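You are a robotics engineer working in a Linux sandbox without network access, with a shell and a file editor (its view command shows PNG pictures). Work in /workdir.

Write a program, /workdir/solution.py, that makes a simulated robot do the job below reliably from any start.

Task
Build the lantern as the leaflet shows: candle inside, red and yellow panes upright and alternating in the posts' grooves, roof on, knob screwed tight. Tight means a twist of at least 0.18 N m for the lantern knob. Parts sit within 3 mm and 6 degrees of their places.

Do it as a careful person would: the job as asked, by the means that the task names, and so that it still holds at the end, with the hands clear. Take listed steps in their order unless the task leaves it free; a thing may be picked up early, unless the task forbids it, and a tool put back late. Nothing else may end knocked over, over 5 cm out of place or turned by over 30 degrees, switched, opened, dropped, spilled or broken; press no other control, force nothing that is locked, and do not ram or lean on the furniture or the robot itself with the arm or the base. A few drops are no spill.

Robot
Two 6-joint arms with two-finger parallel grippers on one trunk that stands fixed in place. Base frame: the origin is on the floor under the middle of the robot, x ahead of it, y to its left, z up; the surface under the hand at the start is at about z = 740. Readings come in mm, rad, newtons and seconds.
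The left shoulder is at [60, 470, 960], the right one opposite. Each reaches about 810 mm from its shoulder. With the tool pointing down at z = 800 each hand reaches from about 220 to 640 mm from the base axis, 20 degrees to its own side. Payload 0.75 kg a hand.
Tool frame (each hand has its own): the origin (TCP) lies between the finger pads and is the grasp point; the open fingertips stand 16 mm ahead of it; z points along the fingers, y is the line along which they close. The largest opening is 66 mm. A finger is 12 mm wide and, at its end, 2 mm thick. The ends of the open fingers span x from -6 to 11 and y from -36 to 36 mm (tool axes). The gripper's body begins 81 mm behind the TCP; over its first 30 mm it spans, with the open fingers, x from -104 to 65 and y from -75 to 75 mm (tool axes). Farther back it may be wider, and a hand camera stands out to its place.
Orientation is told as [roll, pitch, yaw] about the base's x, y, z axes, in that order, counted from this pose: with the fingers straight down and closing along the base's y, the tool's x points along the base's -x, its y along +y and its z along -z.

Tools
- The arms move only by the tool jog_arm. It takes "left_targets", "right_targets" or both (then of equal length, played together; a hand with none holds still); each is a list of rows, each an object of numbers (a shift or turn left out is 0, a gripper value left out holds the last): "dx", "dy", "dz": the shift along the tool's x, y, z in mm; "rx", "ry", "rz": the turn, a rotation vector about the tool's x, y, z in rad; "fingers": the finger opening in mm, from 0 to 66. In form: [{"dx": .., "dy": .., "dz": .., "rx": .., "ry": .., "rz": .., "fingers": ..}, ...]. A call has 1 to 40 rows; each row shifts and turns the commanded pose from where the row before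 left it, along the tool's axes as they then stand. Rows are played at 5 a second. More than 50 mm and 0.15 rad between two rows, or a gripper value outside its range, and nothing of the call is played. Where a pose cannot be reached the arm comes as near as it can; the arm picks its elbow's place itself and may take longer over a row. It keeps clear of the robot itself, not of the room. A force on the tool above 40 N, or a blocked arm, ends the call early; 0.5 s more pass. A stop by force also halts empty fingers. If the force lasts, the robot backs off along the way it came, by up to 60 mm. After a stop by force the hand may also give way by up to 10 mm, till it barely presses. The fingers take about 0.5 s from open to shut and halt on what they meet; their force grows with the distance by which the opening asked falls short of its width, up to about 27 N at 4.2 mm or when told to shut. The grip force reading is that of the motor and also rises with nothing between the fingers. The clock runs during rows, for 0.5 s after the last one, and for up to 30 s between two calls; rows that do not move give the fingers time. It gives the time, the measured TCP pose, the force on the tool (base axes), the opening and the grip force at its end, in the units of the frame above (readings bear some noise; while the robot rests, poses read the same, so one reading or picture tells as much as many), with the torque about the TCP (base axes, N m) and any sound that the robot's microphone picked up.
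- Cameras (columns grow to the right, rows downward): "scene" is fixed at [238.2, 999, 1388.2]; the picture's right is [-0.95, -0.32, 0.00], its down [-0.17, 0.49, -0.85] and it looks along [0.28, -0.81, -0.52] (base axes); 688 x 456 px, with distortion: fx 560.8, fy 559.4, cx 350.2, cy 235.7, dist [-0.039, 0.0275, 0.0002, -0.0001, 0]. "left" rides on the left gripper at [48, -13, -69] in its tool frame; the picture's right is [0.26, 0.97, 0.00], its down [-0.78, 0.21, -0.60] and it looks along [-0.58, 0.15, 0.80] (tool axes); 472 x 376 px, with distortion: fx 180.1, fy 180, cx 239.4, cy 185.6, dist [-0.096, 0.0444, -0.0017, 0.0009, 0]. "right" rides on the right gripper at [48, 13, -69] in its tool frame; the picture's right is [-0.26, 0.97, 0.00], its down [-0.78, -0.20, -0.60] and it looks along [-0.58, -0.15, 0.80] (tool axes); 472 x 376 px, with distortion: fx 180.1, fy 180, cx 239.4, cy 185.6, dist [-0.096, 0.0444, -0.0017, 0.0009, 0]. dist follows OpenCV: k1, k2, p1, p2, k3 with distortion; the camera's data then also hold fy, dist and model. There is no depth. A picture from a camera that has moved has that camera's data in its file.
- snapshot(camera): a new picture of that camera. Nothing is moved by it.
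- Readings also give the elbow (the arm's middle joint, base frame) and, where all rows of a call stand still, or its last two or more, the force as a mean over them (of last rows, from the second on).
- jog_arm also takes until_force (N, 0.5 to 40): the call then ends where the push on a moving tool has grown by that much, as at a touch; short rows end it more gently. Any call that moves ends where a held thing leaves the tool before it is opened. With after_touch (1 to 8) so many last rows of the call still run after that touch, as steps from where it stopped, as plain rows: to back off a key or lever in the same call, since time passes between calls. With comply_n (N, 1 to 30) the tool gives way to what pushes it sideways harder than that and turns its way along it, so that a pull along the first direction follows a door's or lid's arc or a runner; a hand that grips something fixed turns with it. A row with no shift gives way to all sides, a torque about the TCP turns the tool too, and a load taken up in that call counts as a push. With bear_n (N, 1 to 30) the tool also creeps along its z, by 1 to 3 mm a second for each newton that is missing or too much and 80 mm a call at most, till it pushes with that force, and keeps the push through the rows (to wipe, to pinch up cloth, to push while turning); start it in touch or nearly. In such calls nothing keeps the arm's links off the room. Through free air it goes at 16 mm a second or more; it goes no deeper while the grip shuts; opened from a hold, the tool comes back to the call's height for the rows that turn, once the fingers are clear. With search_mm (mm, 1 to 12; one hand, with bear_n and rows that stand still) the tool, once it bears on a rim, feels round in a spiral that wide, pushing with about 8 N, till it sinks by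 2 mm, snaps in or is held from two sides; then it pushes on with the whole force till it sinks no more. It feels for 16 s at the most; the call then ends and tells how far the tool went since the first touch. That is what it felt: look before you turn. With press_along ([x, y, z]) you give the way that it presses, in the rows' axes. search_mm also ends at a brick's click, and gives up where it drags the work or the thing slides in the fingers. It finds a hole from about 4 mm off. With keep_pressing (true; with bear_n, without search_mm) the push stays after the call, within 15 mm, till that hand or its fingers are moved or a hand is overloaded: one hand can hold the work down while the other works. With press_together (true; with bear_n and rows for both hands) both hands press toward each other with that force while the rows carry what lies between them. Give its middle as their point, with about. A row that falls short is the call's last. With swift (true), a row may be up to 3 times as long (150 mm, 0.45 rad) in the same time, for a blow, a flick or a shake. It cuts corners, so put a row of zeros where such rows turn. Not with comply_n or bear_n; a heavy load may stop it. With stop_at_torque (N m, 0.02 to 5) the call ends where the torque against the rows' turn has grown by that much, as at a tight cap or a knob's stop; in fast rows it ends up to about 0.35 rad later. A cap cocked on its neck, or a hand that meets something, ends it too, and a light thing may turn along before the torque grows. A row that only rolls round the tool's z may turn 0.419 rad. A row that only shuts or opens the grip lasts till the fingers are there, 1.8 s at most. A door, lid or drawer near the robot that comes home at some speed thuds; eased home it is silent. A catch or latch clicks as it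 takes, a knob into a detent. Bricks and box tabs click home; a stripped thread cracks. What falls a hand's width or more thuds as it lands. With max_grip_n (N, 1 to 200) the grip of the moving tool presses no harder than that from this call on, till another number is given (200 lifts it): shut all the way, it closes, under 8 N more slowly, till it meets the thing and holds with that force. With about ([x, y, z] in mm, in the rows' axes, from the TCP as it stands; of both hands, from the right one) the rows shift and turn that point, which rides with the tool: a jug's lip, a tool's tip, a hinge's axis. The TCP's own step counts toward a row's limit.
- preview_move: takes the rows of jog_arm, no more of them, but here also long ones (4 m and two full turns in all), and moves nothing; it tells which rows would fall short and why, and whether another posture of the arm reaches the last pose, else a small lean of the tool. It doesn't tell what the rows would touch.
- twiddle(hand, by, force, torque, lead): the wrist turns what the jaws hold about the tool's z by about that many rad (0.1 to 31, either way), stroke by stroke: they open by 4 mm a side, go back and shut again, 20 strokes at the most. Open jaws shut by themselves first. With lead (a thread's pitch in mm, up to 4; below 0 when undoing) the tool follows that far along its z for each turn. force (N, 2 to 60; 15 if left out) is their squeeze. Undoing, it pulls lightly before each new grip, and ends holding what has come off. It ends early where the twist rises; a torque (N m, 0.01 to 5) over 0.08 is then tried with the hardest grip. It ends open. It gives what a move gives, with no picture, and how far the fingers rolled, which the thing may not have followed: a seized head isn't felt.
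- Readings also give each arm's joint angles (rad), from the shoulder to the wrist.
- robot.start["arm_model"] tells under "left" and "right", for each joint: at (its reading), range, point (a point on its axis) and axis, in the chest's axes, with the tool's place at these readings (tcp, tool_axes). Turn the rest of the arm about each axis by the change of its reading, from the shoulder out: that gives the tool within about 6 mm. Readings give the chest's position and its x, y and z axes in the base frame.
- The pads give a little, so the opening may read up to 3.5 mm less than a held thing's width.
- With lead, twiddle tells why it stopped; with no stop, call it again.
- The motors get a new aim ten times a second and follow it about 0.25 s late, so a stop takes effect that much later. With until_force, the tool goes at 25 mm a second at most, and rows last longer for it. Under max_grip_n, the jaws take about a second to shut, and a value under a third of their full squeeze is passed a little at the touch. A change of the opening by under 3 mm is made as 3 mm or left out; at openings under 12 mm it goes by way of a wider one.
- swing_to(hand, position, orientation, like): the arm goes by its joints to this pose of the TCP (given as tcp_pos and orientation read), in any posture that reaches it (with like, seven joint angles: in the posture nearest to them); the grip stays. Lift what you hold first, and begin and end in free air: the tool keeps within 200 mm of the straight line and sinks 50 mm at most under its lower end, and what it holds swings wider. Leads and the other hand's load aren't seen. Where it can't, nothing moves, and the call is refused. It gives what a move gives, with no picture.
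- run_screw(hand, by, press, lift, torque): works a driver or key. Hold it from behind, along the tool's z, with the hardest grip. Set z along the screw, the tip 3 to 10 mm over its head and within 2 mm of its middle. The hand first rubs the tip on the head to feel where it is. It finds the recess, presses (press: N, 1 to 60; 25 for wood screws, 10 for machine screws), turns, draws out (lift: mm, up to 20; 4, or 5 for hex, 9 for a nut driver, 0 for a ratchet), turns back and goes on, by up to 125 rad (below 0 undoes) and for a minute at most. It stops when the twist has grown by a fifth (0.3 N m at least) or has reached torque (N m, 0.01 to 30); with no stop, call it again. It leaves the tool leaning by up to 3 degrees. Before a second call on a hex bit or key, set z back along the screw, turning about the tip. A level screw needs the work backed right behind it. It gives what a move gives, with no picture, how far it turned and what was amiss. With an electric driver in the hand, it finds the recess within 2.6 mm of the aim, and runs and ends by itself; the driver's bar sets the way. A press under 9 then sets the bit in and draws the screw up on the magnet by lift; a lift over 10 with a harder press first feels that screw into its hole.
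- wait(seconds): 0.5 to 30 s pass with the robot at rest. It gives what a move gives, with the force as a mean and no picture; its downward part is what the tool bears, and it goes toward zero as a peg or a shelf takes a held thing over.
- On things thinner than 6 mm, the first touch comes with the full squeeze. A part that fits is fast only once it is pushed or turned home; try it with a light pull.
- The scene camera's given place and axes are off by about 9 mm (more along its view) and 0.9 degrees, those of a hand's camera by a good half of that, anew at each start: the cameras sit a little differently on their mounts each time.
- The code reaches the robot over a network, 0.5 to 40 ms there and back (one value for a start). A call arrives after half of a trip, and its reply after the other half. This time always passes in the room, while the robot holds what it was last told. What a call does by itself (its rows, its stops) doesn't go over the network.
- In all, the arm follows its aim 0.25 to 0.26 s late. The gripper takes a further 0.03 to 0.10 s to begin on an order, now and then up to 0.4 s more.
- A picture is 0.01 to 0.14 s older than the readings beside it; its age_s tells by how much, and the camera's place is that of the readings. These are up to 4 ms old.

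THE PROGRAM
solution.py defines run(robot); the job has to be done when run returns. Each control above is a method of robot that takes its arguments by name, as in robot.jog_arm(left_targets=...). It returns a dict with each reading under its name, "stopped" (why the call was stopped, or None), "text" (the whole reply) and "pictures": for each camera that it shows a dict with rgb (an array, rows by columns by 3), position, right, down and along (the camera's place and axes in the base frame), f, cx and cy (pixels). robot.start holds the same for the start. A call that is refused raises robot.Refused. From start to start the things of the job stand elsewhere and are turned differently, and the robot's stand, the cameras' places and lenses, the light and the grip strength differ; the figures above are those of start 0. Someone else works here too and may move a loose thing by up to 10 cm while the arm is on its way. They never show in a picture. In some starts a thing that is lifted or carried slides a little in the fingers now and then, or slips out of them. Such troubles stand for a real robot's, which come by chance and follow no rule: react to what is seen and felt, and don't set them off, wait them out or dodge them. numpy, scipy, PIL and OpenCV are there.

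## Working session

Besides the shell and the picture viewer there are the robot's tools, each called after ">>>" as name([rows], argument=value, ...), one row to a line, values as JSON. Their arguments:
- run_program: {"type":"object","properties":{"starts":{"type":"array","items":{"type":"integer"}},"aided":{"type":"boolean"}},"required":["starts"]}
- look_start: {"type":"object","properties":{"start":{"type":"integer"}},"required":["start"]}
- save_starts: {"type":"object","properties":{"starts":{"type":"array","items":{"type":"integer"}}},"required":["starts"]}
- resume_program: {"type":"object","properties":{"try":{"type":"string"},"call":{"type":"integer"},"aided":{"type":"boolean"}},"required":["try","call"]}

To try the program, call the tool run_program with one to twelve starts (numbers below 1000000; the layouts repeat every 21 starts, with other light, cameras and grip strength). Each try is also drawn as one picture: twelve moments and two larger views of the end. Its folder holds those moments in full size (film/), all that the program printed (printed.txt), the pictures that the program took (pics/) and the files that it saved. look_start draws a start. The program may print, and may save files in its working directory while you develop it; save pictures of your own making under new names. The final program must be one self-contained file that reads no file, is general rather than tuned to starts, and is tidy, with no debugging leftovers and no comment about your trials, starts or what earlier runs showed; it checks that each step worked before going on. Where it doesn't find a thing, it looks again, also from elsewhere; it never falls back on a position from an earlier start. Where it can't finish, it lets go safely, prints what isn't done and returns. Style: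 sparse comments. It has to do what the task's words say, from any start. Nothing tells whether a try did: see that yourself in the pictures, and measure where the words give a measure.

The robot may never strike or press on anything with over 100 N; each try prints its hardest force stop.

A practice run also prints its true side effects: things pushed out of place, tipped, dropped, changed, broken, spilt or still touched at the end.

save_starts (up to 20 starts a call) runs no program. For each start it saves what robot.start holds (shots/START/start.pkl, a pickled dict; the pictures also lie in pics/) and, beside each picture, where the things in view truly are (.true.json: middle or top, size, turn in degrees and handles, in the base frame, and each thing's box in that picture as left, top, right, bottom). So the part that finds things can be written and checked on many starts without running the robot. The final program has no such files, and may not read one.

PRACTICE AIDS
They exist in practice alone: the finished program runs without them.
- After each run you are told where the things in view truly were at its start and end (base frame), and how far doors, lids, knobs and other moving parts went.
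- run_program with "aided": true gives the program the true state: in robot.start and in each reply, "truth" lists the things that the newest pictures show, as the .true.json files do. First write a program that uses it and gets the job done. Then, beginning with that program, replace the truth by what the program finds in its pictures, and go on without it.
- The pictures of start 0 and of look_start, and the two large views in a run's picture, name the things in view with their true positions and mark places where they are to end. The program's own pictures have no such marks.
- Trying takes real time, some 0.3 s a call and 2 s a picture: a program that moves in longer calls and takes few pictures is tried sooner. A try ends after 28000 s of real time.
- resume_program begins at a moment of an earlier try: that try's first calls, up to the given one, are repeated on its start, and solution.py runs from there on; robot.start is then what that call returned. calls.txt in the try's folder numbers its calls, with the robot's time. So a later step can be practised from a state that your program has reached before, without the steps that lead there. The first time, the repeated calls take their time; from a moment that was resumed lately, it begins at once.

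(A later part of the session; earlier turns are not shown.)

```bash
cd /workdir; cat src/f_cell.py src/f_find.py
```

```text
# ---------------------------------------------------------------- the work place

ON_TABLE = np.array([1, 1, 0, 0, 0, .007])
IN_HAND = np.array([.8, .15, .8, .005, .02, .01])
SEATED = np.array([.2, .2, .2, .006, .006, .015])


class Cell:
    """The robot and everything on the table."""

    def __init__(self, robot):
        self.robot, self.belief = robot, Belief()
        self.left, self.right = self.arms = [Arm(robot, self.belief, name) for name in ('left', 'right')]
        self.overview = View(robot.start['pictures']['scene'])
        self.scene = Camera(self.belief, 'scene', None, self.overview.told, [7, 7, 12, .014, .014, .014])
        self.bodies, self.span, self.tried, self.mishaps = [], None, [], Counter()
        self.base, self.roof = self.body('base', BASE), self.body('roof', ROOF)
        self.candle, self.knob = self.body('candle', CANDLE), self.body('knob', KNOB)
        self.post_rack, self.pane_rack = self.body('post rack', POST_RACK), self.body('pane rack', PANE_RACK)
        self.posts = [self.body(f'post {k}', POST) for k in range(6)]
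        self.panes = [self.body(f'pane {k}', PANES[ANY]) for k in range(6)]
        for post, (x, y) in zip(self.posts, grid((25, -25), (-55, 0, 55))):
            post.put(self.post_rack, tf((x, y, 22)), [.2, .2, 0, .005, .005, .02])
        for pane, (y, x) in zip(self.panes, grid((-32, 32), (-93, 0, 93))):
            pane.put(self.pane_rack, tf((x, y, 8), rx(.052)), [.4, .3, 0, .012, .002, .005])

    def body(self, name, shape):
        self.bodies.append(Body(self.belief, name, shape))
        return self.bodies[-1]

    def placed(self):
        return [b for b in self.bodies if b.root().seat is not None]

    def other(self, arm):
        return self.right if arm is self.left else self.left

    def held(self, arm):
        return next((b for b in self.bodies if b.holder is arm), None)

    def bulk(self, body, frame):
        """The points of a thing and of what it bears, in a frame."""
        return np.vstack([np.zeros((0, 3))] + [apply(inv(frame) @ b.pose(), b.shape.points)
                                               for b in self.placed() if body in (b, b.root())])

    @contextmanager
    def supposing(self, places):
        """Lets things be elsewhere for a while: places maps each to its (holder, seat)."""
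        before = {body: (body.holder, body.seat) for body in places}
        try:
            for body, (holder, seat) in places.items():
                body.holder, body.seat = holder, seat @ inv(body.local()) @ body.seat
            yield
        finally:
            for body, (holder, seat) in before.items():
                body.holder, body.seat = holder, seat

    def wall(self):
        """Behind the parts stand the leaflet and the stores."""
        return self.span[1, 0] + 60

    def floor_gaps(self, points, ignore):
        """How far points on the table are from the things that stand on it."""
        gaps = np.full(points.shape[:-1], 500.0)
        for body in self.placed():
            if body.holder is None and body not in ignore:
                sides = ConvexHull(apply(body.pose(), body.shape.corners)[:, :2]).equations
                gaps = np.minimum(gaps, (points @ sides[:, :2].T + sides[:, 2]).max(-1))
        return gaps

    def picture(self, camera):
        view = View(self.robot.snapshot(camera=camera.name)['pictures'][camera.name])
        view.camera, view.reading, view.T = camera, camera.arm and camera.arm.reply, camera.pose()
        return view

    def mask_hands(self, view):
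        for arm in self.arms:
            if arm is view.camera.arm:
                view.hide([(FINGERS[side], arm.pose() @ tf((0, side * arm.opening / 2, 0))) for side in (1, -1)])
            else:
                view.hide_balls(arm.balls(arm.q, arm.pose(), arm.opening))

    def find_fingers(self, arm, view):
        for side, tip in arm.tips.items():
            tip.put(arm, tf((0, side * arm.opening / 2, 0)), [0, .1, 0, 0, 0, 0])
        absorb(self.belief, view, arm.camera, arm.tips.values(), [])

    def take_in(self, view, bodies=None):
        """Learns from a picture, which may be an earlier one."""
        arm = view.camera.arm
        now = arm and arm.reply
        for body in self.bodies:
            body.fit, body.points = 0.0, 0
        if view.reading is not now:
            arm.read(view.reading)
        absorb(self.belief, view, view.camera, self.placed() if bodies is None else bodies, self.placed())
        if view.reading is not now:
            arm.read(now)
        return view

    def look(self, arm, bodies=None, fingers=False):
        view = self.picture(arm.camera)
        if fingers:
            self.find_fingers(arm, view)
        self.mask_hands(view)
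        self.belief.loosen(arm.name + ' zeros', [3e-4] * 6)
        return self.take_in(view, bodies)

    def look_around(self, bodies=None):
        view = self.picture(self.scene)
        self.mask_hands(view)
        return self.take_in(view, bodies)

    def doubt(self, body, scale=1.0):
        """Allows for the thing having shifted since it was last seen."""
        root = body.root()
        if root.holder is None:
            root.loosen(ON_TABLE * scale, tf(root.middle()))
        else:
            root.loosen(IN_HAND * scale, root.holder.pose() @ tf(PINCH))

    def showing(self, root):
        """How well, and at how many points, a thing and all that it bears fit the last picture."""
        family = [b for b in self.placed() if root in (b, b.root())]
        points = sum(b.points for b in family)
        return sum(b.fit * b.points for b in family) / max(points, 1), points

    def sight(self, arm, *bodies, scale=1.0, without=None, aside=False):
        """Measures things in a new picture, and aside in one of the scene camera too.

        It allows for a small shift or, if that fits clearly better, for a larger one."""
        views = [self.look_around([]), self.look(arm, [])] if aside else [self.look(arm, [])]
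        belief, x, P, tries = self.belief, self.belief.x, self.belief.P, []
        for wider in (scale, 5):
            belief.x, belief.P, fits = x.copy(), P.copy(), []
            for body in bodies:
                self.doubt(body, wider)
            for view in views:
                self.take_in(view, [b for b in self.placed() if b is not without])
                fits += [fit for fit, points in (self.showing(b.root()) for b in bodies) if points >= 10]
            worth = np.mean(fits or [1]) - .12 * len(tries)
            tries.append((worth, belief.x, belief.P, {b: (b.fit, b.points) for b in self.bodies}))
            print('    sight', [b.name for b in bodies], wider, np.round(fits, 2)) if len(tries) > 1 or worth < .75 or aside else None  #dev
            if worth > .75:
                break
        _, belief.x, belief.P, fits = max(tries, key=first)
        for body in self.bodies:
            body.fit, body.points = fits[body]
        for body in [*(b.root() for b in bodies), *bodies]:
            fit, points = self.showing(body)
            least = .55 if body.holder is None and body in (self.candle, self.knob) else .3
            if fit < least and points >= 25 and body.root().holder is None:
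                raise Lost(body)

    def watch(self):
        """Checks in the scene camera that nothing on the table has been moved."""
        x, P = self.belief.x.copy(), self.belief.P.copy()
        things = [b for b in self.bodies if b.holder is None]
        for body in things:
            self.doubt(body, 2)
        self.look_around()
        self.belief.x, self.belief.P = x, P
        print('    watch', ' '.join(f'{b.name[:6]}:{self.showing(b)[0]:.2f}/{self.showing(b)[1]}' for b in things), [f'{b.name}:{b.fit:.2f}/{b.points}' for b in self.bodies if b.points >= 10 and b.fit < .5])  #dev
        for body in things:
            fit, points = self.showing(body)
            if fit < .55 and points >= 25:
                raise Lost(body)

    def park(self, arm):
        T = leaning((330, arm.side * 520, 1050), 0, 0)
        if norm(arm.pose()[:3, 3] - T[:3, 3]) > 40:
            self.go(arm, T, make_way=False)

    def go(self, arm, T, opening=None, level=False, make_way=True):
        load = self.bulk(self.held(arm), arm.pose())
        route, goal = Route(Space(self, arm), max(opening or 0, arm.opening), load, level), arm.joints_for(T)
        way = route.find(arm.q, goal, 40 if make_way else 300) if route.room(goal) > 0 or not make_way else None
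        if way is not None:
            return self.moved(arm, arm.follow(route.pace(way), opening))
        if not make_way:
            raise Trouble(f'the {arm.name} arm finds no free way')
        if self.held(self.other(arm)) is None:
            self.park(self.other(arm))
        self.go(arm, T, opening, level, False)

    def move(self, arm, *poses, step=15, learn=.3):
        self.moved(arm, arm.move(poses, step, learn=learn))

    def moved(self, arm, stopped):
        body = self.held(arm)
        if body and not body.grasp.hold.fits(arm.opening):
            raise Lost(body)
        if stopped:
            raise Trouble(f'the {arm.name} arm was stopped: {stopped}')
# ---------------------------------------------------------------- finding things on the table

CELL = 4.0
MAP_X, MAP_Y = np.arange(230, 900, CELL), np.arange(-760, 860, CELL)
MAP = grid(MAP_X, MAP_Y).reshape(len(MAP_X), -1, 2)
OUTLOOKS = ((400, 430, 1070, 0, .1), (380, 170, 1060, 0, 0), (490, 140, 1040, -.5, .3), (460, 330, 1040, -1.4, 0),
            (570, 300, 1030, -2.7, -.5), (440, 230, 1030, 1.1, 0))
GLANCES = np.array([leaning((0, 0, 0), heading, tilt) @ tf((15, side, -distance)) for heading, tilt, side, distance
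                    in grid(circle(12), (0, -.35, .35, -.7, .7, -1, 1), (0, -110, 110), (190, 250, 330))])


def lying(shape):
    T = turn(ry(np.pi / 2)) @ tf(-shape.middle)
    return lift(-apply(T, shape.corners)[:, 2].min()) @ T


def spun(yaws, T=np.eye(4)):
    return [turn(rz(yaw)) @ T for yaw in yaws]


# For each shape: the colours that give it away, and the ways in which it can rest on the table.
FACING = np.linspace(-1.3, 1.3, 17)
SIGNS = {
    BASE: ([WOOD], spun(circle(6) / 6)),
    ROOF: ([RED], spun(circle(6) / 6)),
    POST_RACK: ([PINE], spun(np.pi + FACING)),
    PANE_RACK: ([PINE], spun(FACING - np.pi / 2)),
    CANDLE: ([GOLD, GREY], spun([0])),
    KNOB: ([GOLD], spun([0]) + spun(circle(12), lying(KNOB))),
}


def chroma(rgb):
    rgb = np.asarray(rgb, np.float32)
    return (rgb - rgb.mean(-1, keepdims=True)) / (rgb.sum(-1, keepdims=True) + .1)


def likeness(rgb, colour):
    if colour == GREY:
        around = cv2.morphologyEx(rgb, cv2.MORPH_CLOSE, np.ones((9, 9)))
        dots = np.clip(((around - rgb).min(-1) - .04) / .15, 0, 1) * np.clip((around.min(-1) - .85) / .15, 0, 1)
        return cv2.dilate(dots, np.ones((3, 3)))
    seen, due = chroma(rgb), chroma(colour)
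    along = seen @ unit(due).astype(np.float32)
    return np.clip((along / norm(due) - .4) / .35, 0, 1) * np.clip((along / (norm(seen) + 1e-6) - .9) / .06, 0, 1)


def covered(view, scene):
    mask = np.zeros(view.free.shape, np.uint8)
    for shape, T in scene:
        for solid in shape.solids:
            uv = view.project(apply(T, solid.corners))
            if np.abs(uv).max() < 2000:
                cv2.fillConvexPoly(mask, cv2.convexHull(np.round(uv).astype(np.int32)), 1)
    return cv2.dilate(mask, np.ones((5, 5))) > 0


def colour_map(views, colour, height, scene):
    """How much each cell of the table, at a height over it, shows a colour that the scene does not explain."""
    X = np.dstack([MAP, np.full(MAP.shape[:2], TABLE_Z + height)])
    total = np.zeros((*MAP.shape[:2], 2))
    for view in views:
        free = view.free & ~covered(view, scene)
        uv = view.project(X)
        weight = view.sees(uv) * np.minimum(500 / norm(X - view.T[:3, 3]), 1.3) ** 2
        total += sample(np.dstack([likeness(view.img, colour) * free, free]).astype(np.float32), uv) * weight[..., None]
    return (total[..., 0] / np.maximum(total[..., 1], .5)).astype(np.float32)


def stencil(points):
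    """A filter for the colour map that answers to a patch of this outline with none of its colour around."""
    size = int(norm(points).max() / CELL) + 6
    inside = np.zeros((2 * size + 1,) * 2, np.uint8)
    cv2.fillConvexPoly(inside, cv2.convexHull(np.round(points[:, ::-1] / CELL + size).astype(np.int32)), 1)
    rim = cv2.dilate(inside, np.ones((11, 11))) - cv2.dilate(inside, np.ones((3, 3)))
    return (inside / inside.sum() - rim / rim.sum()).astype(np.float32)


def guesses(views, shape, colour, scene, allowed):
    """Yields (strength, rough poses) for each place at which the colour hints at the shape."""
    rests = SIGNS[shape][1]
    corners = np.vstack([solid.corners for solid in shape.solids if solid.colour == colour])
    patches = [apply(rest, corners) for rest in rests]
    colours = colour_map(views, colour, patches[0][:, 2].mean(), scene)
    heat = np.array([cv2.filter2D(colours, -1, stencil(patch[:, :2] - patch[:, :2].mean(0)), borderType=cv2.BORDER_CONSTANT)
                     for patch in patches]) * allowed
    least = max(.25 * heat.max(), .15) if shape.radius > 80 else .04
    for _ in range(3 if shape.radius > 80 else 24 if colour == GREY else 8):
        best, i, j = np.unravel_index(heat.argmax(), heat.shape)
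        here = heat[:, i, j].copy()
        if here[best] < least:
            return
        yield here[best], [tf((*(MAP[i, j] - patches[k][:, :2].mean(0)), TABLE_Z)) @ rests[k]
                           for k in np.argsort(-here)[:3 if shape.radius > 80 else 24] if here[k] > .6 * here[best]]
        heat[:, norm(MAP - MAP[i, j]) < max(.4 * shape.radius, 24)] = 0


def align(views, group, T, scene, shift, spin, lean):
    """Slides and turns some (shape, seat) on the table from T to where their edges show best: (score, pose)."""
    pivot, members = apply(T, group[0][0].middle), [(shape, T @ seat) for shape, seat in group]
    fits = [(group[0][0].radius / 4, 0.0, np.zeros(6))]
    for view in views:
        outlines = [(Outline(view, *member, [m for m in members if m is not member] + scene), member[1]) for member in members]
        parts = [(view, outline, twist_slopes(view, M, outline.X, pivot)) for outline, M in outlines if len(outline) > 3]
        if parts:
            spread = np.diag([shift, shift, 150 * lean, lean, lean, spin]) ** 2
            fits.append((sum(len(outline) for _, outline, _ in parts), *search(parts, spread, .4 if lean else .15)))
    points, scores, _ = zip(*fits)
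    d = max(fits, key=lambda fit: fit[0] * fit[1])[2]
    return np.average(scores, weights=points), tf(pivot + [*d[:2], 0], rz(d[5])) @ tf(-pivot) @ T


class Lookout(Cell):
    def scene_without(self, body):
        return [(b.shape, b.pose()) for b in self.placed() if body not in (b, b.root())]

    def spot(self, views, body, near=None, radius=150, shunned=(), lean=0.0):
        """The (score, pose) at which a thing, with all that it bears, shows best on the table."""
        group = [(body.shape, np.eye(4))] + [(b.shape, b.local()) for b in self.bodies if b.holder is body]
        scene, found = self.scene_without(body), [(0.0, None)]
        for view in views:
            self.take_in(view, [])
        allowed = np.minimum(*(norm(MAP - arm.shoulder[:2]) for arm in self.arms)) < 830
        allowed &= self.floor_gaps(MAP, [body]) > 0
        for place in shunned:
            allowed &= norm(MAP - place[:2]) > 25
        if near is not None:
            allowed &= norm(MAP - near[:2]) < radius
        for colour in SIGNS[body.shape][0]:
            for strength, poses in guesses(views, body.shape, colour, scene, allowed):
                X = apply(poses[0], body.shape.points)
                best = sorted(views, key=lambda v: -v.sees(v.project(X)).mean() * v.f[0] / norm(X[0] - v.T[:3, 3]))[:3]
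                tries = sorted((align(best, group, T, scene, 5 + body.shape.radius / 20, .12, lean) for T in poses), key=first)
                score, T = max((align(best, group, T, scene, 3.5, .06, lean) for _, T in tries[-2:]), key=first)
                found.append((score * (1 if body.shape is CANDLE else min(strength / .5, 1) ** .5), T))
        print('    spot', body.name, ' '.join(f'{s:.2f}@{T[:2, 3].round()}' for s, T in sorted(found[1:], key=first)[::-1][:3])) if not lean else None  #dev
        score, T = max(found, key=first)
        if body is self.base and len(group) > 1 and score:
            score, T = max((align(views[-1:], group, T @ spin, scene, 2, .02, 0) for spin in turns(6)), key=first)
        return score, T

    def pin(self, view, body, T, shift):
        """Takes T for the place of a thing if the picture bears it out."""
        body.put(None, T)
        body.loosen([shift, shift, 0, 0, 0, .08], tf(body.middle()))
        self.take_in(view, [b for b in self.placed() if b is body or b.holder is body is not self.pane_rack])
        fit, points = self.showing(body)
        body.missing = fit < .5 or points < 12
        return not body.missing

    def glance(self, point, body=None):
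        """Looks at a point from a place where nothing is in the way; each call for it takes another one."""
        options = []
        for arm in self.arms:
            poses = tf(point) @ GLANCES
            postures = arm.solve(poses)
            costs = (strain(postures) + norm(GLANCES[:, :3, 3]) / 100 + np.abs(postures - arm.q).max(1) / 3
                     + 3 * (self.held(arm) is not None) + np.where(poses[:, 2, 3] < TABLE_Z + 220, np.inf, 0))
            for place in self.tried:
                costs += 3 * (norm(poses[:, :3, 3] - place) < 90)
            options += [(costs[k], arm, poses[k], postures[k]) for k in np.flatnonzero(costs < np.inf)]
        spaces, best = {arm: Space(self, arm, alone=True) for arm in self.arms}, (np.inf,)
        targets = point + grid(*[(-15, 15)] * 2, (0,))
        for cost, arm, T, q in sorted(options, key=first):
            if cost >= best[0]:
                break
            held, move = self.held(arm), T @ inv(arm.pose())
            if spaces[arm].gaps(arm.balls(q, T, arm.opening, self.bulk(held, arm.pose()))).min() > 16:
                scene = [(b.shape, move @ b.pose() if b.root() is held else b.pose())
                         for b in self.placed() if body not in (b, b.root())]
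                eye = apply(move, arm.camera.pose()[:3, 3])
                best = min(best, (cost + 6 * (cast(scene, eye, targets - eye)[0] < .97).mean(), arm, T), key=first)
        if best[0] == np.inf:
            return self.look_around()
        _, arm, T = best
        self.tried.append(T[:3, 3])
        self.go(arm, T, None if self.held(arm) else 50, level=self.held(arm) in (self.base, self.roof))
        return self.look(arm, [b for b in self.placed() if body not in (b, b.root())])

    def confirm(self, body):
        """Looks from other places whether a part is in its seat after all."""
        holder, seat, self.tried = body.holder, body.seat, []
        for _ in range(3):
            view = self.glance(apply(body.pose(), body.shape.middle * 1.6), body)
            body.put(holder, seat, SEATED * 6)
            self.doubt(body)
            self.take_in(view)
            print('    confirm', body.name, f'{body.fit:.2f}/{body.points}', self.belief[body.name][:3].round(1))  #dev
            if body.seen(.55, 20) and norm(body.local()[:3, 3] - seat[:3, 3]) < 4:
                body.put(holder, seat, SEATED * (1 if holder is self.base else 2))
                body.missing = False
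                return True
        return False

    def find(self, body, views=()):
        """Looks for a thing on the table, from more and more places, and checks each find from close by."""
        if body.shape not in SIGNS:  #dev
            raise Trouble('no search yet')  #dev
        near = None if body.seat is None else body.middle()
        places = grid((380, 520, 660), np.arange(-540, 700, 200), (TABLE_Z,))
        if near is not None:
            near[2] = TABLE_Z
            places = [near, near, *sorted(places, key=lambda place: norm(place - near))[:8]]
        views, shunned, self.tried = list(views), [], []
        for place in [None] * 3 * bool(views) + list(places):
            if place is not None:
                views.append(self.glance(place, body))
            score, T = self.spot(views, body, shunned=shunned)
            if score > .4:
                middle = apply(T, body.shape.middle)
                body.put(None, T)
                tried, self.tried = self.tried, []
                views.append(self.glance(middle, body))
                self.tried += tried
                score, T = self.spot(views[-1:], body, middle, 50)
                if score > .45 and self.pin(views[-1], body, T, 3):
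                    return
                shunned.append(middle)
        raise Trouble(f'the {body.name} cannot be found')

    def redness(self, pane, views):
        X, seen = apply(pane.pose(), grid((-22, 0, 22), (0,), (30, 50, 75, 95))), []
        others = [(p.shape, p.pose()) for p in self.panes if p is not pane]
        for view in views:
            eye, uv = view.T[:3, 3], view.project(X)
            clear = view.sees(uv) & (cast(others, eye, X - eye)[0] > 1) & (np.abs(unit(X - eye) @ pane.pose()[:3, 1]) > .3)
            rgb = sample(view.img, uv)[clear]
            seen += list(1 - rgb[:, 1] / np.maximum(rgb[:, 0], .05))
        return np.median(seen) if len(seen) > 4 else .44

    def tell_colours(self, views):
        """The three reddest panes are the red ones."""
        for _ in range(6):
            levels = np.array([self.redness(pane, views) for pane in self.panes])
            print('    redness', levels.round(2))  #dev
            if (levels > .5).sum() == 3 or (levels < .38).sum() == 3:
                break
            views.append(self.glance(self.pane_rack.middle() + 60 * UP))
        for rank, k in enumerate(np.argsort(levels)):
            self.panes[k].shape = PANES[YELLOW if rank < 3 else RED]

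    def outlooks(self):
        views = []
        for arm in self.arms:
            self.park(self.other(arm))
            for x, y, z, heading, tilt in OUTLOOKS:
                self.go(arm, leaning((x, arm.side * y, z), arm.side * heading, tilt), 36)
                views.append(self.look(arm, [], fingers=True))
        self.park(self.right)
        return views + [self.look_around([])]

    def survey(self):
        """Finds all things, and with them the errors of the arms and cameras."""
        views, large = self.outlooks(), [self.base, self.post_rack, self.roof, self.pane_rack]
        for body in large:
            finds = sorted(((*self.spot([view], body, lean=.03), view) for view in views[:-1]), key=first)[::-1]
            if not any(self.pin(view, body, T, 30) for score, T, view in finds[:3] if score > .3):
                body.seat = None
        counts = dict.fromkeys(large, 0)
        for view in sorted(views, key=lambda view: -len(view.outlines)):
            self.take_in(view, [b for b in self.placed() if b not in self.panes])
            for body in large:
                counts[body] += body.seen(.5, 30)
        print('    counts', list(counts.values()))  #dev
        for body in large:
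            if counts[body] < 2:
                body.seat = None
        for body in [*large, self.knob, self.candle]:
            if body.seat is None:
                self.find(body, views)
        self.tell_colours(views)
        X = np.vstack([apply(b.pose(), b.shape.corners) for b in self.bodies])[:, :2]
        self.span = np.array([X.min(0), X.max(0)])
```

```bash
cd /workdir; cat src/g_plans.py src/h_skills.py
```

```text
# ---------------------------------------------------------------- choosing how to carry a thing

class Hold:
    """A way to pinch a thing: the tool's pose in the thing's frame. Only a final hold serves to put it down."""

    def __init__(self, point, heading, tilt, width, cost=0.0, final=True, short=0.0):
        self.pose = leaning(point, heading, np.radians(tilt)) @ tf(-PINCH - short * UP)
        self.tilt, self.width, self.opening, self.cost, self.final = tilt, width, width + 20 - 2 * short, cost, final

    def fits(self, opening):
        return max(self.width - 4.5, .7) < opening < self.width + 3.5

    def balls(self, opening):
        B = hand_balls(opening)
        return np.c_[apply(self.pose, B[:, :3]), B[:, 3]]


class Handling:
    """The holds for a kind of thing, which looks the same after each of so many equal turns."""

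    def __init__(self, holds, spins, level=False):
        self.holds, self.spins, self.level = holds, turns(spins), level

    @lru_cache(None)
    def passes(self, given):
        """The (cost, hold, spin) with which the other hand can take the thing over."""
        options, A = [], given.balls(given.width)
        for hold in () if self.level else self.holds:
            B = np.vstack([hold.balls(hold.width), hold.balls(hold.opening)])
            for spin in self.spins[::max(len(self.spins) // 8, 1)]:
                gaps = cdist(A[:, :3], apply(spin, B[:, :3])) - A[:, 3:] - B[:, 3]
                fingers, hands = gaps.min(), gaps[np.ix_(A[:, 3] > 11, B[:, 3] > 11)].min()
                if fingers > 5 and hands > 20:
                    options.append((hold.cost + (max(45 - hands, 0) / 25) ** 2 + max(9 - fingers, 0) / 3, hold, spin))
        return options


class Grasp:
    """One hand's turn at a thing. If it takes over from the other hand, meeting is where that one holds it."""

    def __init__(self, arm, hold, spin):
        self.arm, self.hold, self.spin, self.meeting = arm, hold, spin, None


class Plan:
    def __init__(self, cost, body, grasps, target=None):
        self.cost, self.body, self.grasps, self.target = cost, body, grasps, target

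    def __lt__(self, other):
        return self.cost < other.cost


def cheapest(plans):
    return min((plan for plan in plans if plan), default=None)


def axis_holds(height, width, tilts, headings=(0,), **options):
    return [Hold((0, 0, height), heading, tilt, width, cost, **options)
            for tilt, cost in tilts.items() for heading in headings]


BASE_HANDLING = Handling(axis_holds(
    ROD_TOP - 26, 6, {0: .3, -15: .2, 20: .5, -30: 0, -45: 0, -60: .3, -75: 1, 40: 1.5, 60: 2.5, 75: 3},
    circle(3) / 6), 6, level=True)
ROOF_HANDLING = Handling(axis_holds(
    47, 34, {0: 0, -15: .4, 15: .4, -30: 1, 30: 1, -42: 2, 42: 2}, circle(3) / 6), 6, level=True)
CANDLE_HANDLING = Handling(
    axis_holds(36, 32, {60: .3, 72: .6})
    + axis_holds(58, 32, {sign * tilt: tilt / 150 for tilt in (0, 25, 42, 48, 54, 60, 66, 72) for sign in (1, -1)}), 72)
KNOB_HANDLING = Handling(
    [Hold((-PINCH[0], 0, 10), 0, 0, 28)]
    + axis_holds(9, 28, {90: 0, -90: 0, 110: .3, -110: .3, 130: .8, -128: .8, 70: .5, -70: .5, 180: 0}, final=False)
    + axis_holds(9, 28, {sign * tilt: 2 for tilt in (60, 80, 100, 120, 140) for sign in (1, -1)}, final=False, short=3.5)
    + axis_holds(11, 28, {25: .3, -25: .3, 45: .6, -38: .6}, final=False), 48)
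POST_HANDLING = Handling([Hold((0, 0, POST_TOP - 18), np.pi / 2 + k * SIXTH, tilt, 18, (tilt / 25) ** 2 + (k % 3 > 0))
                          for k in range(6) for tilt in (0, -15, 15, -30, 30)], 1)
PANE_TOP_HOLDS = [Hold((3, 0, PANE_HEIGHT - 16), heading, tilt, 3, cost) for heading, tilt, cost in (
    (0, 0, 0), (0, -12, 0), (0, -25, .6), (0, -38, 1.5), (np.pi, 22, .6), (np.pi, 35, 1.2))]
PANE_HANDLING = Handling(PANE_TOP_HOLDS + [
    Hold((-19, 0, height), heading, tilt, 3, cost, final=False) for heading, tilt, height, cost in (
        (0, 78, 72, 0), (0, 70, 70, .3), (0, 85, 78, .3), (0, 60, 70, .6), (0, 45, 85, 1),
        (np.pi, -60, 80, .5), (np.pi, -45, 85, .8))], 2)

MEETING_TURNS = Rotation.from_euler('yxz', grid(circle(16), (-.35, 0, .35), (-.5, 0, .5))).as_matrix()
MEETING_PLACES = grid((330, 400, 470), (-110, 0, 110), (960, 1040))


def taking(G):
    return np.stack([G @ lift(-50), G @ lift(-22), G, lift(25) @ G], -3)


def placing(G, entry):
    return np.stack([lift(entry + 20) @ G, lift(entry / 2) @ G, G, G @ lift(-35)], -3)


class Planner(Lookout):
    def first_grasps(self, space, body, handling):
        if body.holder is space.arm:
            yield Plan(0, body, [body.grasp])
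        for hold in () if body.holder in self.arms else handling.holds:
            G = body.pose() @ handling.spins @ hold.pose
            slope = np.abs(G[:, 2, 1])
            options = space.ranked(taking(G), hold.opening, np.where(slope > .45, np.inf, hold.cost + 6 * slope))
            open_above = ((cost, k) for cost, k in options
                          if all(space.room(lift(h) @ G[k], HAND_BALLS) > 4 for h in (12, 36, 48, 60, 75)))
            for cost, k in islice(open_above, 6 if handling.level else 1):
                yield Plan(cost + self.mishaps[space.arm, hold], body, [Grasp(space.arm, hold, handling.spins[k])])

    def meeting(self, spaces, body, giver, taker):
        """The (cost, pose) of the thing in the air at which it passes most easily from hand to hand."""
        tools = {giver.arm: giver.hold.pose, taker.arm: taker.spin @ taker.hold.pose}
        across = apply(tools[self.left], (0, 0, -HAND)) - apply(tools[self.right], (0, 0, -HAND))
        R = MEETING_TURNS @ Rotation.align_vectors([(0, 1, 0)], [across])[0].as_matrix()
        M = np.tile(np.eye(4), (len(MEETING_PLACES), len(R), 1, 1))
        M[..., :3, :3], M[..., :3, 3] = R, MEETING_PLACES[:, None] - R @ giver.hold.pose[:3, 3]
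        M = M.reshape(-1, 4, 4)
        guess, best = (1 - M[:, 2, 2]) / 2, (np.inf, None)
        ways = {arm: np.stack([M @ G @ lift(-55), M @ G], 1) for arm, G in tools.items()}
        postures = {arm: arm.solve(way.reshape(-1, 4, 4)).reshape(-1, 2, 6) for arm, way in ways.items()}
        for Q in postures.values():
            guess = guess + np.maximum(strain(Q[:, 0]), strain(Q[:, 1]))
        for k in np.argsort(guess)[:60]:
            if guess[k] >= best[0] - .2:
                break
            if spaces[giver.arm].gaps(np.pad(apply(M[k], body.shape.points), ((0, 0), (0, 1)))).min() > 25:
                cost = guess[k] + sum(spaces[arm].tightness(postures[arm][k], ways[arm][k], 45, 30) for arm in tools)
                best = min(best, (cost, M[k]), key=first)
        return best

    def can_carry(self, space, body, grasp, target, entry):
        G = body.pose() @ grasp.spin @ grasp.hold.pose
        start = G if body.holder is grasp.arm else lift(25) @ G
        ends = grasp.arm.solve(np.array([start, lift(entry + 20) @ target @ grasp.hold.pose]))
        route = Route(space, grasp.hold.width, self.bulk(body, G), level=True)
        return np.isfinite(ends).all() and route.find(*ends, 25) is not None

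    def choose(self, bodies, handling, targets, entry=None, costs=0.0):
        """The easiest plan to bring one of some like things to one of the targets, if need be from hand to hand.

        With an entry the targets are seats that begin to engage at that height, else places on the table."""
        without = {body: {arm: Space(self, arm, [body], alone=True) for arm in self.arms} for body in [None, *bodies]}
        queue = sorted(plan for space in without[None].values() for body in bodies
                       for plan in self.first_grasps(space, body, handling))
        done, best = set(), Plan(np.inf, None, [])
        while queue and queue[0].cost < best.cost - .2:
            plan = heappop(queue)
            body, last, after = plan.body, plan.grasps[-1], without[plan.body]
            if (last.arm, last.hold) in done:
                continue
            if len(plan.grasps) > 1 and last.meeting is None:
                more, last.meeting = self.meeting(after, body, plan.grasps[-2], last)
                heappush(queue, Plan(plan.cost + more, body, plan.grasps))
                continue
            if not handling.level:
                done.add((last.arm, last.hold))
            if last.hold.final or entry is None:
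                ways = placing(np.array(targets) @ last.hold.pose, entry or 10)
                for cost, k in after[last.arm].ranked(ways, last.hold.width + 12, plan.cost + costs, best.cost):
                    if not handling.level or self.can_carry(after[last.arm], body, last, targets[k], entry or 10):
                        best = Plan(cost, body, plan.grasps, targets[k])
                        break
            for cost, hold, spin in handling.passes(last.hold) if len(plan.grasps) < 3 else ():
                taker = Grasp(self.other(last.arm), hold, spin)
                heappush(queue, Plan(plan.cost + 3 + cost + self.mishaps[taker.arm, hold], body, plan.grasps + [taker]))
        return best if best.grasps else None
# ---------------------------------------------------------------- taking and placing

SEARCH = [(0, 0), (0, 0), (0, 1.5), (0, -1.5), (1.5, 0), (-1.5, 0), (0, 0)]


class Hands(Planner):
    plan = None

    def take(self, body, grasp):
        arm, hold = grasp.arm, grasp.hold

        def back(distance):
            return body.pose() @ grasp.spin @ hold.pose @ lift(-distance)

        self.go(arm, back(50), hold.opening)
        self.sight(arm, body)
        self.move(arm, back(24))
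        self.sight(arm, body)
        self.move(arm, back(0), step=9)
        arm.settle(back(0), PINCH, 1.2)
        st(arm, 'at ' + body.name, back(0))  #dev
        arm.grip(0)
        st(arm, 'shut', back(0))  #dev
        if not hold.fits(arm.opening):
            raise Trouble(f'the fingers did not close on the {body.name}')
        off = inv(back(0) @ tf(PINCH)) @ arm.pose() @ tf(PINCH)
        off = tf(off[:3, 3] * [1, 0, 1], ry(rv(off[:3, :3])[1]))
        body.put(arm, inv(hold.pose @ tf(PINCH) @ off @ tf(-PINCH)))
        body.grasp = Grasp(arm, hold, np.eye(4))
        self.doubt(body)

    def fetch(self, plan):
        """Picks a thing up and passes it on until the last hand of the plan has it."""
        body, arm, self.plan = plan.body, plan.grasps[0].arm, plan
        print('fetch', body.name, f'{plan.cost:.1f}', '>'.join(f'{g.arm.name[0]}{g.hold.tilt}' for g in plan.grasps), plan.target[:3, 3].round())  #dev
        if len(plan.grasps) == 1:
            self.park(self.other(arm))
        if body.holder is not arm:
            self.take(body, plan.grasps[0])
            self.move(arm, lift(38 if body is self.base else 25) @ arm.pose(), step=8, learn=0)
        for grasp in plan.grasps[1:]:
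            self.go(arm, grasp.meeting @ inv(body.local()))
            self.sight(arm, body)
            self.take(body, grasp)
            self.withdraw(arm, 55)
            arm = grasp.arm
        return arm

    def withdraw(self, arm, distance=35):
        arm.grip(min(arm.opening + 14, 66))
        for T in (arm.pose() @ lift(-distance), lift(distance) @ arm.pose(), arm.pose() @ lift(-20)):
            if within_limits(arm.solve(T)):
                return self.move(arm, T, step=12)

    def set_down(self, arm, T, level=False):
        body = self.held(arm)
        self.go(arm, lift(30) @ T @ inv(body.local()), level=level)
        self.sight(arm, body)
        self.move(arm, lift(-1) @ T @ inv(body.local()), step=5, learn=0)
        body.put(None, T)
        self.doubt(body, 2)
        self.withdraw(arm)
        self.sight(arm, body)

    def inspect(self, arm, G):
        """Measures how the held thing sits in the fingers, close to the tool pose G where two cameras see it well."""
        body, space, best = self.held(arm), Space(self, arm), (np.inf, G)
        scene = [(b.shape, b.pose()) for b in self.placed() if b is not body] + [(STAND, np.eye(4))]
        eye, load = (inv(arm.pose()) @ arm.camera.pose())[:3, 3], self.bulk(body, arm.pose())
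        around = apply(body.local(), body.shape.corners[:, None] + grid(*[(-9, 9)] * 3)).reshape(-1, 3)
        around = around[::len(around) // 50 | 1]
        for shift in sorted(grid(*[np.arange(-240, 241, 40)] * 2, (0, 50, 100)), key=norm):
            T, cost = tf(shift) @ G, norm(shift) / 250
            q = arm.solve(T)
            if cost >= best[0] or not strain(q) < 4:
                continue
            B, X = arm.balls(q, T, arm.opening, load), apply(T, around)
            cost += 3 * (1 - self.overview.sees_past(np.vstack([B[B[:, 3] > 0], space.other]), X).mean())
            if cost < best[0] and space.gaps(B).min() > 15:
                for weight, place in ((6, apply(T, eye)), (2, self.overview.T[:3, 3])):
                    cost += weight * (cast(scene, place, X - place)[0] < 1e8).mean()
                best = min(best, (cost, T), key=first)
        self.go(arm, best[1])
        self.sight(arm, body, aside=True)

    def offset(self, body, seat):
        """Where the end of a part that goes in first is from its place in a seat."""
        tip = np.array([0, 0, -TENON if body in self.posts else 0])
        return apply(inv(self.base.pose() @ seat) @ body.pose(), tip) - tip

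    def push_home(self, arm, seat, entry):
        """Lowers the held part into its seat in the base; it begins to engage at the height entry."""
        body = self.held(arm)
        slender = body in self.posts + self.panes

        def tool(height, shift=(0, 0)):
            return self.base.pose() @ seat @ tf((*shift, height)) @ inv(body.local())

        def sinks(height, shift):
            for more in (0, 4, 8):
                self.move(arm, tool(height - more, shift), step=2.5, learn=0)
                if body is self.knob and self.offset(body, seat)[2] > height + 3:
                    for angle in np.copysign(1.5, arm.q[5]) * np.array([-1, 1]):
                        self.moved(arm, arm.roll(angle, .2))
                sp(self, body, seat, 'tried')  #dev
                *aside, lag = self.offset(body, seat) - [*shift, height]
                if lag < 3 or norm(aside) > 4 or arm.push() > 6.5:
                    break
            return lag < 3 and norm(aside) < 4

        for shift in SEARCH:
            if slender:
                self.inspect(arm, tool(entry + 20))
                sp(self, body, seat, 'inspected')  #dev
            self.go(arm, tool(entry + 20), level=body is self.roof)
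            for attempt in range(3):
                self.sight(arm, self.base, *[body] * (not slender), scale=.1 if attempt else 1,
                           without=slender and body, aside=body is self.roof)
                self.move(arm, *[tool(entry + 18, shift)] * (attempt > 0), tool(entry + 6, shift), step=6, learn=.6)
                sp(self, body, seat, f'over {shift}')  #dev
                if norm(self.offset(body, seat)[:2] - shift) < 1.3:
                    break
            if all(sinks(height, shift) for height in (entry - 6, entry - 12) if height > 0):
                break
            self.move(arm, tool(entry + 20, shift), step=6, learn=0)
        else:
            raise Trouble(f'the {body.name} does not go in')
        goals = ((-3, 3), (-8, 5.5))
        if body in self.panes:
            # A pane slides the last bit by itself, so the fingers can stay off the posts.
            space = Space(self, arm)
            height = next((h for h in range(3, 21, 3) if space.room(tool(h), hand_balls(arm.opening + 14)) > 3.5), 21)
            goals = ((height, 28),)
        for height, enough in goals:
            self.move(arm, tool(height), step=9, learn=0)
            sp(self, body, seat, 'home')  #dev
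            *aside, height = self.offset(body, seat)
            if height < enough and norm(aside) < 7:
                return
        raise Trouble(f'the {body.name} sticks')

    def insert(self, arm, seat, entry):
        body = self.held(arm)
        try:
            self.push_home(arm, seat, entry)
        except Trouble:
            *aside, height = self.offset(body, seat)
            if norm(aside) > 8 or height > entry + 5:
                raise
            if not body.missing:
                self.move(arm, lift(entry + 15 - height) @ arm.pose(), step=6, learn=0)
                raise
            # It has slipped from the fingers over its seat, and may well have slid home.
            body.missing = False
        body.put(self.base, seat, SEATED * 8)
        self.withdraw(arm)
        self.sight(arm, body)
        print('   seated', body.name, self.offset(body, seat).round(1), f'{body.fit:.2f}/{body.points}')  #dev
        if body.seen() and norm(self.offset(body, seat)) > 4 and body is not self.knob:
            raise Lost(body)
        body.put(self.base, seat, SEATED)
```

```bash
cd /workdir; cat src/i_job.py; cat dev/probe.py dev/build.py dev/brief.sh dev/ed.py
```

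```text
# ---------------------------------------------------------------- the job

ROOF_SEAT = 132.0
KNOB_SEAT = ROOF_SEAT + ROOF_HEIGHT
THREAD = 5.5
TIGHT = .18


def post_seat(k):
    return turn(rz(k * SIXTH)) @ tf((POST_RING, 0, DECK))


def pane_seat(k):
    return turn(rz((k + .5) * SIXTH)) @ tf((POST_RING * np.cos(SIXTH / 2), 0, DECK), rz(np.pi / 2))


SEATS = [lift(DECK), *map(post_seat, range(6)), *map(pane_seat, range(6)), lift(ROOF_SEAT)]
DONE = Plan(0, None, [])
PANE_TOOLS = np.array([[[[lift(h) @ pane_seat(k) @ flip @ hold.pose for h in (0, POST_TOP + 25)]
                         for hold in PANE_TOP_HOLDS] for flip in turns(2)] for k in range(6)])


class Job(Hands):
    site, arranged, tight = None, False, False

    def handling(self, body):
        return {BASE: BASE_HANDLING, ROOF: ROOF_HANDLING, CANDLE: CANDLE_HANDLING, KNOB: KNOB_HANDLING,
                POST: POST_HANDLING}.get(body.shape, PANE_HANDLING)

    def reach(self, arm, xy):
        return norm(np.asarray(xy)[..., :2] - arm.shoulder[:2])

    def shift(self, plan):
        if plan is None:
            raise Trouble('a part is out of reach')
        self.set_down(self.fetch(plan), plan.target, plan.body is self.base)

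    def fit(self, plan, entry):
        if plan is None:
            raise Trouble('a part is out of reach')
        seat = inv(self.base.pose()) @ plan.target
        self.insert(self.fetch(plan), seat, entry)

    # Where things go on the table

    def site_cost(self, T):
        """How hard the left arm finds the work on a base that stands at T."""
        cost = strain(self.left.solve(T @ PANE_TOOLS.reshape(-1, 4, 4))).reshape(PANE_TOOLS.shape[:4]).max(3)
        cost = (cost + [hold.cost for hold in PANE_TOP_HOLDS]).min((1, 2))
        return cost.max() + cost.mean()

    def sites(self):
        """Free places for the base within easy reach of the left arm, as (cost, pose)."""
        (x0, y0), (x1, y1) = self.span
        S = grid(np.arange(x0 + 52, x1 - 100, 10), np.arange(y0 + 100, y1 + 58, 10), circle(6) / 6)
        S = S[(self.reach(self.left, S) < 560) & (self.reach(self.left, S) > 300)]
        corners = ring(100, 6)
        rim = np.linspace(corners, np.roll(corners, 1, 0), 5, endpoint=False).reshape(-1, 2) @ [1, 1j]
        rims = (S[:, :2] @ [1, 1j])[:, None] + rim * np.exp(1j * S[:, 2:])
        small = [b for b in (self.candle, self.knob) if b.holder is None]
        room = self.floor_gaps(np.stack([rims.real, rims.imag], -1), [self.base, *small]).min(1)
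        room = np.minimum(room, self.floor_gaps(S[:, :2], [self.base, *small]))
        cost = ((np.maximum(36 - room, 0) / 16) ** 2 + norm(S[:, :2] - self.base.pose()[:2, 3]) / 150
                + np.maximum(x0 + 80 - S[:, 0], 0) / 30 + np.maximum(S[:, 1] + 60 - y1, 0) / 60
                + sum(2.5 * (norm(S[:, :2] - b.middle()[:2]) < 135) for b in small))
        chosen = []
        for cost, k in sorted((cost[k] + self.site_cost(flat(*S[k])), k) for k in np.flatnonzero(room > 11)):
            if cost < np.inf and len(chosen) < 16 and all(norm(S[k, :2] - T[:2, 3]) > 25 for _, T in chosen):
                chosen.append((cost, flat(*S[k])))
        return chosen

    def spots(self, body):
        """Free places for a thing that is in the way, better the more room they have."""
        (x0, y0), (x1, y1) = self.span
        size = 100 if body is self.base else 22
        S = grid(np.arange(x0 + size * .6 + 15, x1 - size, 30), np.arange(y0 + size, y1 - size, 30))
        room = self.floor_gaps(S, [body]) - size
        if body is not self.base:
            room = np.minimum(room, norm(S - (self.base.pose() if self.site is None else self.site)[:2, 3]) - 100 - size)
        reach = self.reach(self.left, S) if body is self.base else np.minimum(*(self.reach(a, S) for a in self.arms))
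        cost = ((np.maximum((40 if body is self.base else 100) - room, 0) / 45) ** 2 + np.maximum(reach - 500, 0) / 45
                + np.maximum(380 - reach, 0) / 45 + norm(S - body.middle()[:2]) / 400)
        chosen = []
        for k in np.argsort(cost):
            if room[k] > 20 and len(chosen) < 12 and all(norm(S[k] - xy) > 50 for _, xy in chosen):
                chosen.append((cost[k], S[k]))
        return chosen

    def set_aside(self, body, onward=None, limit=np.inf):
        """A plan to move a thing to a free spot, if given one from which onward() finds a plan within the limit."""
        options, handling = [], self.handling(body)
        for cost, xy in self.spots(body):
            targets = [flat(*xy, 0) @ handling.spins]
            if body is self.knob:
                targets += [flat(*xy, yaw) @ lying(KNOB) @ handling.spins for yaw in circle(8)]
            options += [(cost, group) for group in targets]
        best = None
        for _ in range(14):
            if not options:
                break
            targets = np.concatenate([group for _, group in options])
            plan = self.choose([body], handling, targets, costs=np.repeat([c for c, _ in options], len(handling.spins)))
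            if plan is None or plan.cost + 3 > limit or onward is None:
                return best if onward else plan
            with self.supposing({body: (None, plan.target)}):
                rest = onward()
            if rest and plan.cost + rest.cost < limit:
                best, limit = plan, plan.cost + rest.cost - 1
            options = [(c, group) for c, group in options if np.abs(group - plan.target).max((1, 2)).min() > 1e-6]
        return best

    def mount(self, body, plan_for, entry):
        """Fits a thing, or first moves it to where that is easier."""
        plan = plan_for()
        detour = self.set_aside(body, plan_for, plan.cost - 1 if plan else np.inf) if (
            plan is None or plan.cost > 11) else None
        if detour:
            return self.shift(detour)
        self.fit(plan, entry)

    # The steps

    def graspable(self, body, site=None, built=False):
        """Whether a hand can get at the candle or the knob, with the bare base or the lantern at a site."""
        places = {}
        if site is not None:
            margin = unit(body.middle() - site[:3, 3]) * [1, 1, 0] * (20 if built else 5)
            places[self.base] = None, tf(margin) @ site
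        if built:
            places.update({part: (self.base, seat) for part, seat in zip([self.candle, *self.posts, *self.panes, self.roof], SEATS)})
        with self.supposing(places):
            return any(plan for arm in self.arms
                       for plan in self.first_grasps(Space(self, arm, alone=True), body, self.handling(body)))

    def hindered(self, body, site):
        moving = norm(site - self.base.pose()).max() > 0
        return (moving and norm(body.middle()[:2] - site[:2, 3]) < 135
                or not self.graspable(body, site, built=body is self.knob))

    def arrange(self):
        """Moves one thing so that the base comes within easy reach and the lantern will not bar a hand's way."""
        here, best = self.base.pose(), (np.inf,)
        small = {body: self.graspable(body) for body in (self.candle, self.knob) if body.holder is None}
        for cost, site in sorted([(self.site_cost(here) - (1.5 if self.site is None else 6), here), *self.sites()], key=first):
            if cost < best[0]:
                hindered = [body for body in small if self.hindered(body, site)]
                cost += sum(2.5 if small[body] else 4 if self.graspable(body, site) else 30 for body in hindered)
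                best = min(best, (cost, site, hindered), key=first)
        if best[0] == np.inf:
            raise Trouble('there is no room for the base within reach')
        cost, self.site, hindered = best
        print('site', self.site[:2, 3].round(), f'cost {cost:.1f} now {self.site_cost(here):.1f}', [b.name for b in hindered])  #dev
        for body in hindered:
            if small[body]:
                return self.shift(self.set_aside(body, lambda: None if self.hindered(body, self.site) else DONE))
        for body in hindered:
            if not self.graspable(body, self.site):
                return self.shift(self.set_aside(self.base, lambda: DONE if self.graspable(body) else None))
        if self.site is not here:
            return self.shift(self.choose([self.base], BASE_HANDLING, self.site @ turns(6)) or self.set_aside(self.base))
        self.arranged = True

    def candle_plan(self):
        return self.choose([self.candle], CANDLE_HANDLING, self.base.pose() @ lift(DECK) @ turns(48), ROD_TOP - DECK)

    def mount_candle(self):
        self.mount(self.candle, self.candle_plan, ROD_TOP - DECK)

    def loose(self, parts):
        """The parts that are still to be mounted; only the one in hand, if there is one."""
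        return [p for p in parts if p.holder in self.arms] or [p for p in parts if p.holder is not self.base]

    def free_seats(self, parts, seat):
        taken = [p.seat[:3, 3] for p in parts if p.holder is self.base]
        return [k for k in range(6) if all(norm(seat(k)[:3, 3] - p) > 20 for p in taken)]

    def mount_post(self):
        far = max(self.free_seats(self.posts, post_seat),
                  key=lambda k: self.reach(self.left, (self.base.pose() @ post_seat(k))[:3, 3]))
        plan = self.choose(self.loose(self.posts), POST_HANDLING, [self.base.pose() @ post_seat(far)], TENON)
        self.fit(plan, TENON)

    def pane_plan(self, shape, parity):
        seats = [self.base.pose() @ pane_seat(k) @ flip for k in self.free_seats(self.panes, pane_seat)
                 if k % 2 == parity for flip in turns(2)]
        return self.choose([p for p in self.loose(self.panes) if p.shape is shape], PANE_HANDLING, seats, POST_TOP)

    def mount_pane(self):
        self.fit(cheapest([self.pane_plan(PANES[RED], 0), self.pane_plan(PANES[YELLOW], 1)]), POST_TOP)

    def mount_roof(self):
        seats = self.base.pose() @ lift(ROOF_SEAT) @ turns(6)
        self.fit(self.choose([self.roof], ROOF_HANDLING, seats, 66), ROD_TOP - ROOF_SEAT - 6)

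    def knob_plan(self):
        return self.choose([self.knob], KNOB_HANDLING, self.base.pose() @ lift(KNOB_SEAT + THREAD) @ turns(12), 10)

    def mount_knob(self):
        self.mount(self.knob, self.knob_plan, ROD_TOP - KNOB_SEAT - THREAD)

    def grip_knob(self, arm, roll):
        """Takes the knob on the rod anew with the wrist at a roll; returns the torque of the wrist's own friction."""
        knob, hold = self.knob, KNOB_HANDLING.holds[0]
        self.moved(arm, arm.roll(roll - .12 - arm.q[5], .41) or arm.roll(.12, .05))
        friction = arm.torque()
        knob.put(self.base, lift(knob.local()[2, 3]), [.1, .1, 1.5, .003, .003, 0])
        self.sight(arm, knob)
        G = knob.pose() @ turn(rz(yaw_of(inv(knob.pose()) @ arm.pose() @ inv(hold.pose)))) @ hold.pose
        if norm(twist(arm.pose(), G)[:3]) > 4:
            self.move(arm, G, step=9)
        arm.settle(G, PINCH, 1.2, 3, 1.2)
        arm.grip(0)
        if not hold.fits(arm.opening):
            raise Trouble('the fingers did not close on the knob')
        self.move(arm, lift(-2.5) @ arm.pose(), learn=0)
        return friction

    def tighten(self):
        hold = KNOB_HANDLING.holds[0]
        ways = taking(self.knob.pose() @ turns(24) @ hold.pose)
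        options = [(cost + norm(twist(arm.pose(), ways[k, 2])) / 100, arm, ways[k, 2]) for arm in self.arms
                   for cost, k in Space(self, arm, alone=True).ranked(ways, 40)]
        if not options:
            raise Trouble('the knob is out of reach')
        _, arm, G = min(options, key=first)
        self.park(self.other(arm))
        if norm(twist(arm.pose(), G)[:3]) > 45:
            self.go(arm, G @ lift(-35), 42)
        snug, frictions = False, []
        for _ in range(14):
            arm.grip(42)
            frictions.append(self.grip_knob(arm, 0 if snug else -2.65))
            height = self.knob.local()[2, 3] - KNOB_SEAT
            print(f'   knob h={height:.1f} friction={frictions[-1]} snug={snug} t={arm.reply["time"]:.0f}')  #dev
            if snug and height < 2 and self.nip_up(arm) - np.median(frictions) > TIGHT + .02:
                self.tight = True
                return self.withdraw(arm, 45)
            snug = arm.roll(2.7 - arm.q[5], .2, stop_at_torque=.12) is not None
        raise Trouble('the knob does not come tight')

    def nip_up(self, arm):
        """Turns on until the fingers have slid over a few ridges of the knob; returns the torque that they reached."""
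        torques = []
        for _ in range(20):
            self.moved(arm, arm.roll(.04, .02))
            torques.append(arm.torque())
        print('   torques', np.round(torques, 2), arm.reply[arm.name + '_grip_force'])  #dev
        return np.mean(sorted(torques)[-3:])

    def undone(self):
        groups = {'candle': [self.candle], 'posts': self.posts, 'panes': self.panes, 'roof': [self.roof], 'knob': [self.knob]}
        return [name for name, parts in groups.items() if self.loose(parts)] + ['tightening'] * (not self.tight)

    def held_parts(self):
        return [body for body in self.bodies if body.holder in self.arms]

    def next_step(self):
        if not self.arranged and self.loose(self.panes) and self.held_parts() in ([], [self.base]):
            return self.arrange
        return {'candle': self.mount_candle, 'posts': self.mount_post, 'panes': self.mount_pane, 'roof': self.mount_roof,
                'knob': self.mount_knob, 'tightening': self.tighten}[self.undone()[0]]

    def recover(self):
        """Frees the empty hands, and finds what has slipped from them or been moved."""
        reply = self.robot.wait(seconds=1)
        for arm in self.arms:
            arm.read(reply)
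            body = self.held(arm)
            if body and not body.grasp.hold.fits(arm.opening):
                body.put(None, tf((*body.middle()[:2], TABLE_Z)))
                body.missing = True
            elif body:
                body.missing = False
        for arm in self.arms:
            if self.held(arm) is None and Route(Space(self, arm), arm.opening, ()).room(arm.q) < 8:
                self.withdraw(arm, 45)
        for body in self.bodies:
            if body.missing and not (body.holder and self.confirm(body)):
                self.arranged = False
                self.find(body)

    def let_go(self, arm):
        """Puts whatever the hand holds down on the table as it is."""
        body, space = self.held(arm), Space(self, arm, alone=True)
        X = self.bulk(body, np.eye(4))
        for _, xy in [*self.spots(body), (0, X.mean(0)[:2])]:
            G = tf((*(xy - X.mean(0)[:2]), TABLE_Z + 1 - X[:, 2].min())) @ arm.pose()
            if strain(arm.solve(G)) < np.inf and space.room(G, hand_balls(arm.opening)) > 0:
                self.go(arm, lift(30) @ G, level=self.handling(body).level)
                self.move(arm, G, step=6)
                body.put(None, body.pose())
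                return self.withdraw(arm)

    def build(self):
        failures, sound = 0, True
        while self.undone():
            try:
                if not sound:
                    self.recover()
                self.plan, sound = None, True
                self.watch()
                self.next_step()()
            except (*SETBACKS, self.robot.Refused) as trouble:
                tb(self, trouble)  #dev
                failures, sound = failures + 1, False
                if failures > 14:
                    raise
                for grasp in self.plan.grasps if self.plan else ():
                    self.mishaps[grasp.arm, grasp.hold] += 1.5


def run(robot):
    job = Job(robot)
    try:
        job.survey()
        job.build()
    except (*SETBACKS, robot.Refused) as trouble:
        print(f'Not done: {", ".join(job.undone())}; {trouble}.')
    for arm in job.arms:
        with suppress(*SETBACKS, robot.Refused):
            if job.held(arm):
                job.let_go(arm)
        with suppress(*SETBACKS, robot.Refused):
            job.park(arm)
import os; os.environ['OMP_NUM_THREADS']=os.environ['OPENBLAS_NUM_THREADS']='1'
import sys,shutil; sys.path.insert(0,'/workdir/dev')
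from dbg import *
def run(robot):
    shutil.copy('/workdir/dev/lantern.py','lantern.py')
    rec=Rec(robot); hook(rec,True); dumps(rec); out=sys.stdout; sys.stdout=open('out.txt','w',buffering=1); t0=time.process_time()
    try: LN.run(rec)
    finally:
        rec.save(); print(f'END n={rec.n} t={rec.log[-1][2].get("time")} cpu={time.process_time()-t0:.0f}'); sys.stdout=out
        print(''.join(l[:110].rstrip()+'\n' for l in [l for l in open('out.txt') if l.startswith(('  TROUBLE','Not done','END'))][-4:]))
import glob,re,sys
def build(final=False):
    s='\n\n'.join(open(f).read() for f in sorted(glob.glob('/workdir/src/*.py')))
    if final: s=''.join(l for l in s.splitlines(True) if not l.rstrip().endswith('#dev'))
    return s
if __name__=='__main__':
    open('/workdir/dev/lantern.py','w').write(build())
    if 'final' in sys.argv: open('/workdir/solution.py','w').write(build(True))
#!/bin/bash
# brief.sh RUN : events of a run
grep -n "TROUBLE\|STOP\|REACH\|^site\|fetch \(base\|candle\|knob\|roof\)\|confirm\|torques\|Not done" /workdir/runs/$1/out.txt | sed 's/stopped in row/row/; s/the force on the tool passed.*/force/; s/the torque grew.*/torque/; s/is not where it was/lost/' | cut -c1-${2:-130} | awk -v m=${3:-16} 'NR<=m'
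def sub(f,a,b):
    f='/workdir/src/'+f.removesuffix('.py')+'.py' if '/' not in f else f
    s=open(f).read(); assert s.count(a)==1,(f,s.count(a),a); open(f,'w').write(s.replace(a,b))
```

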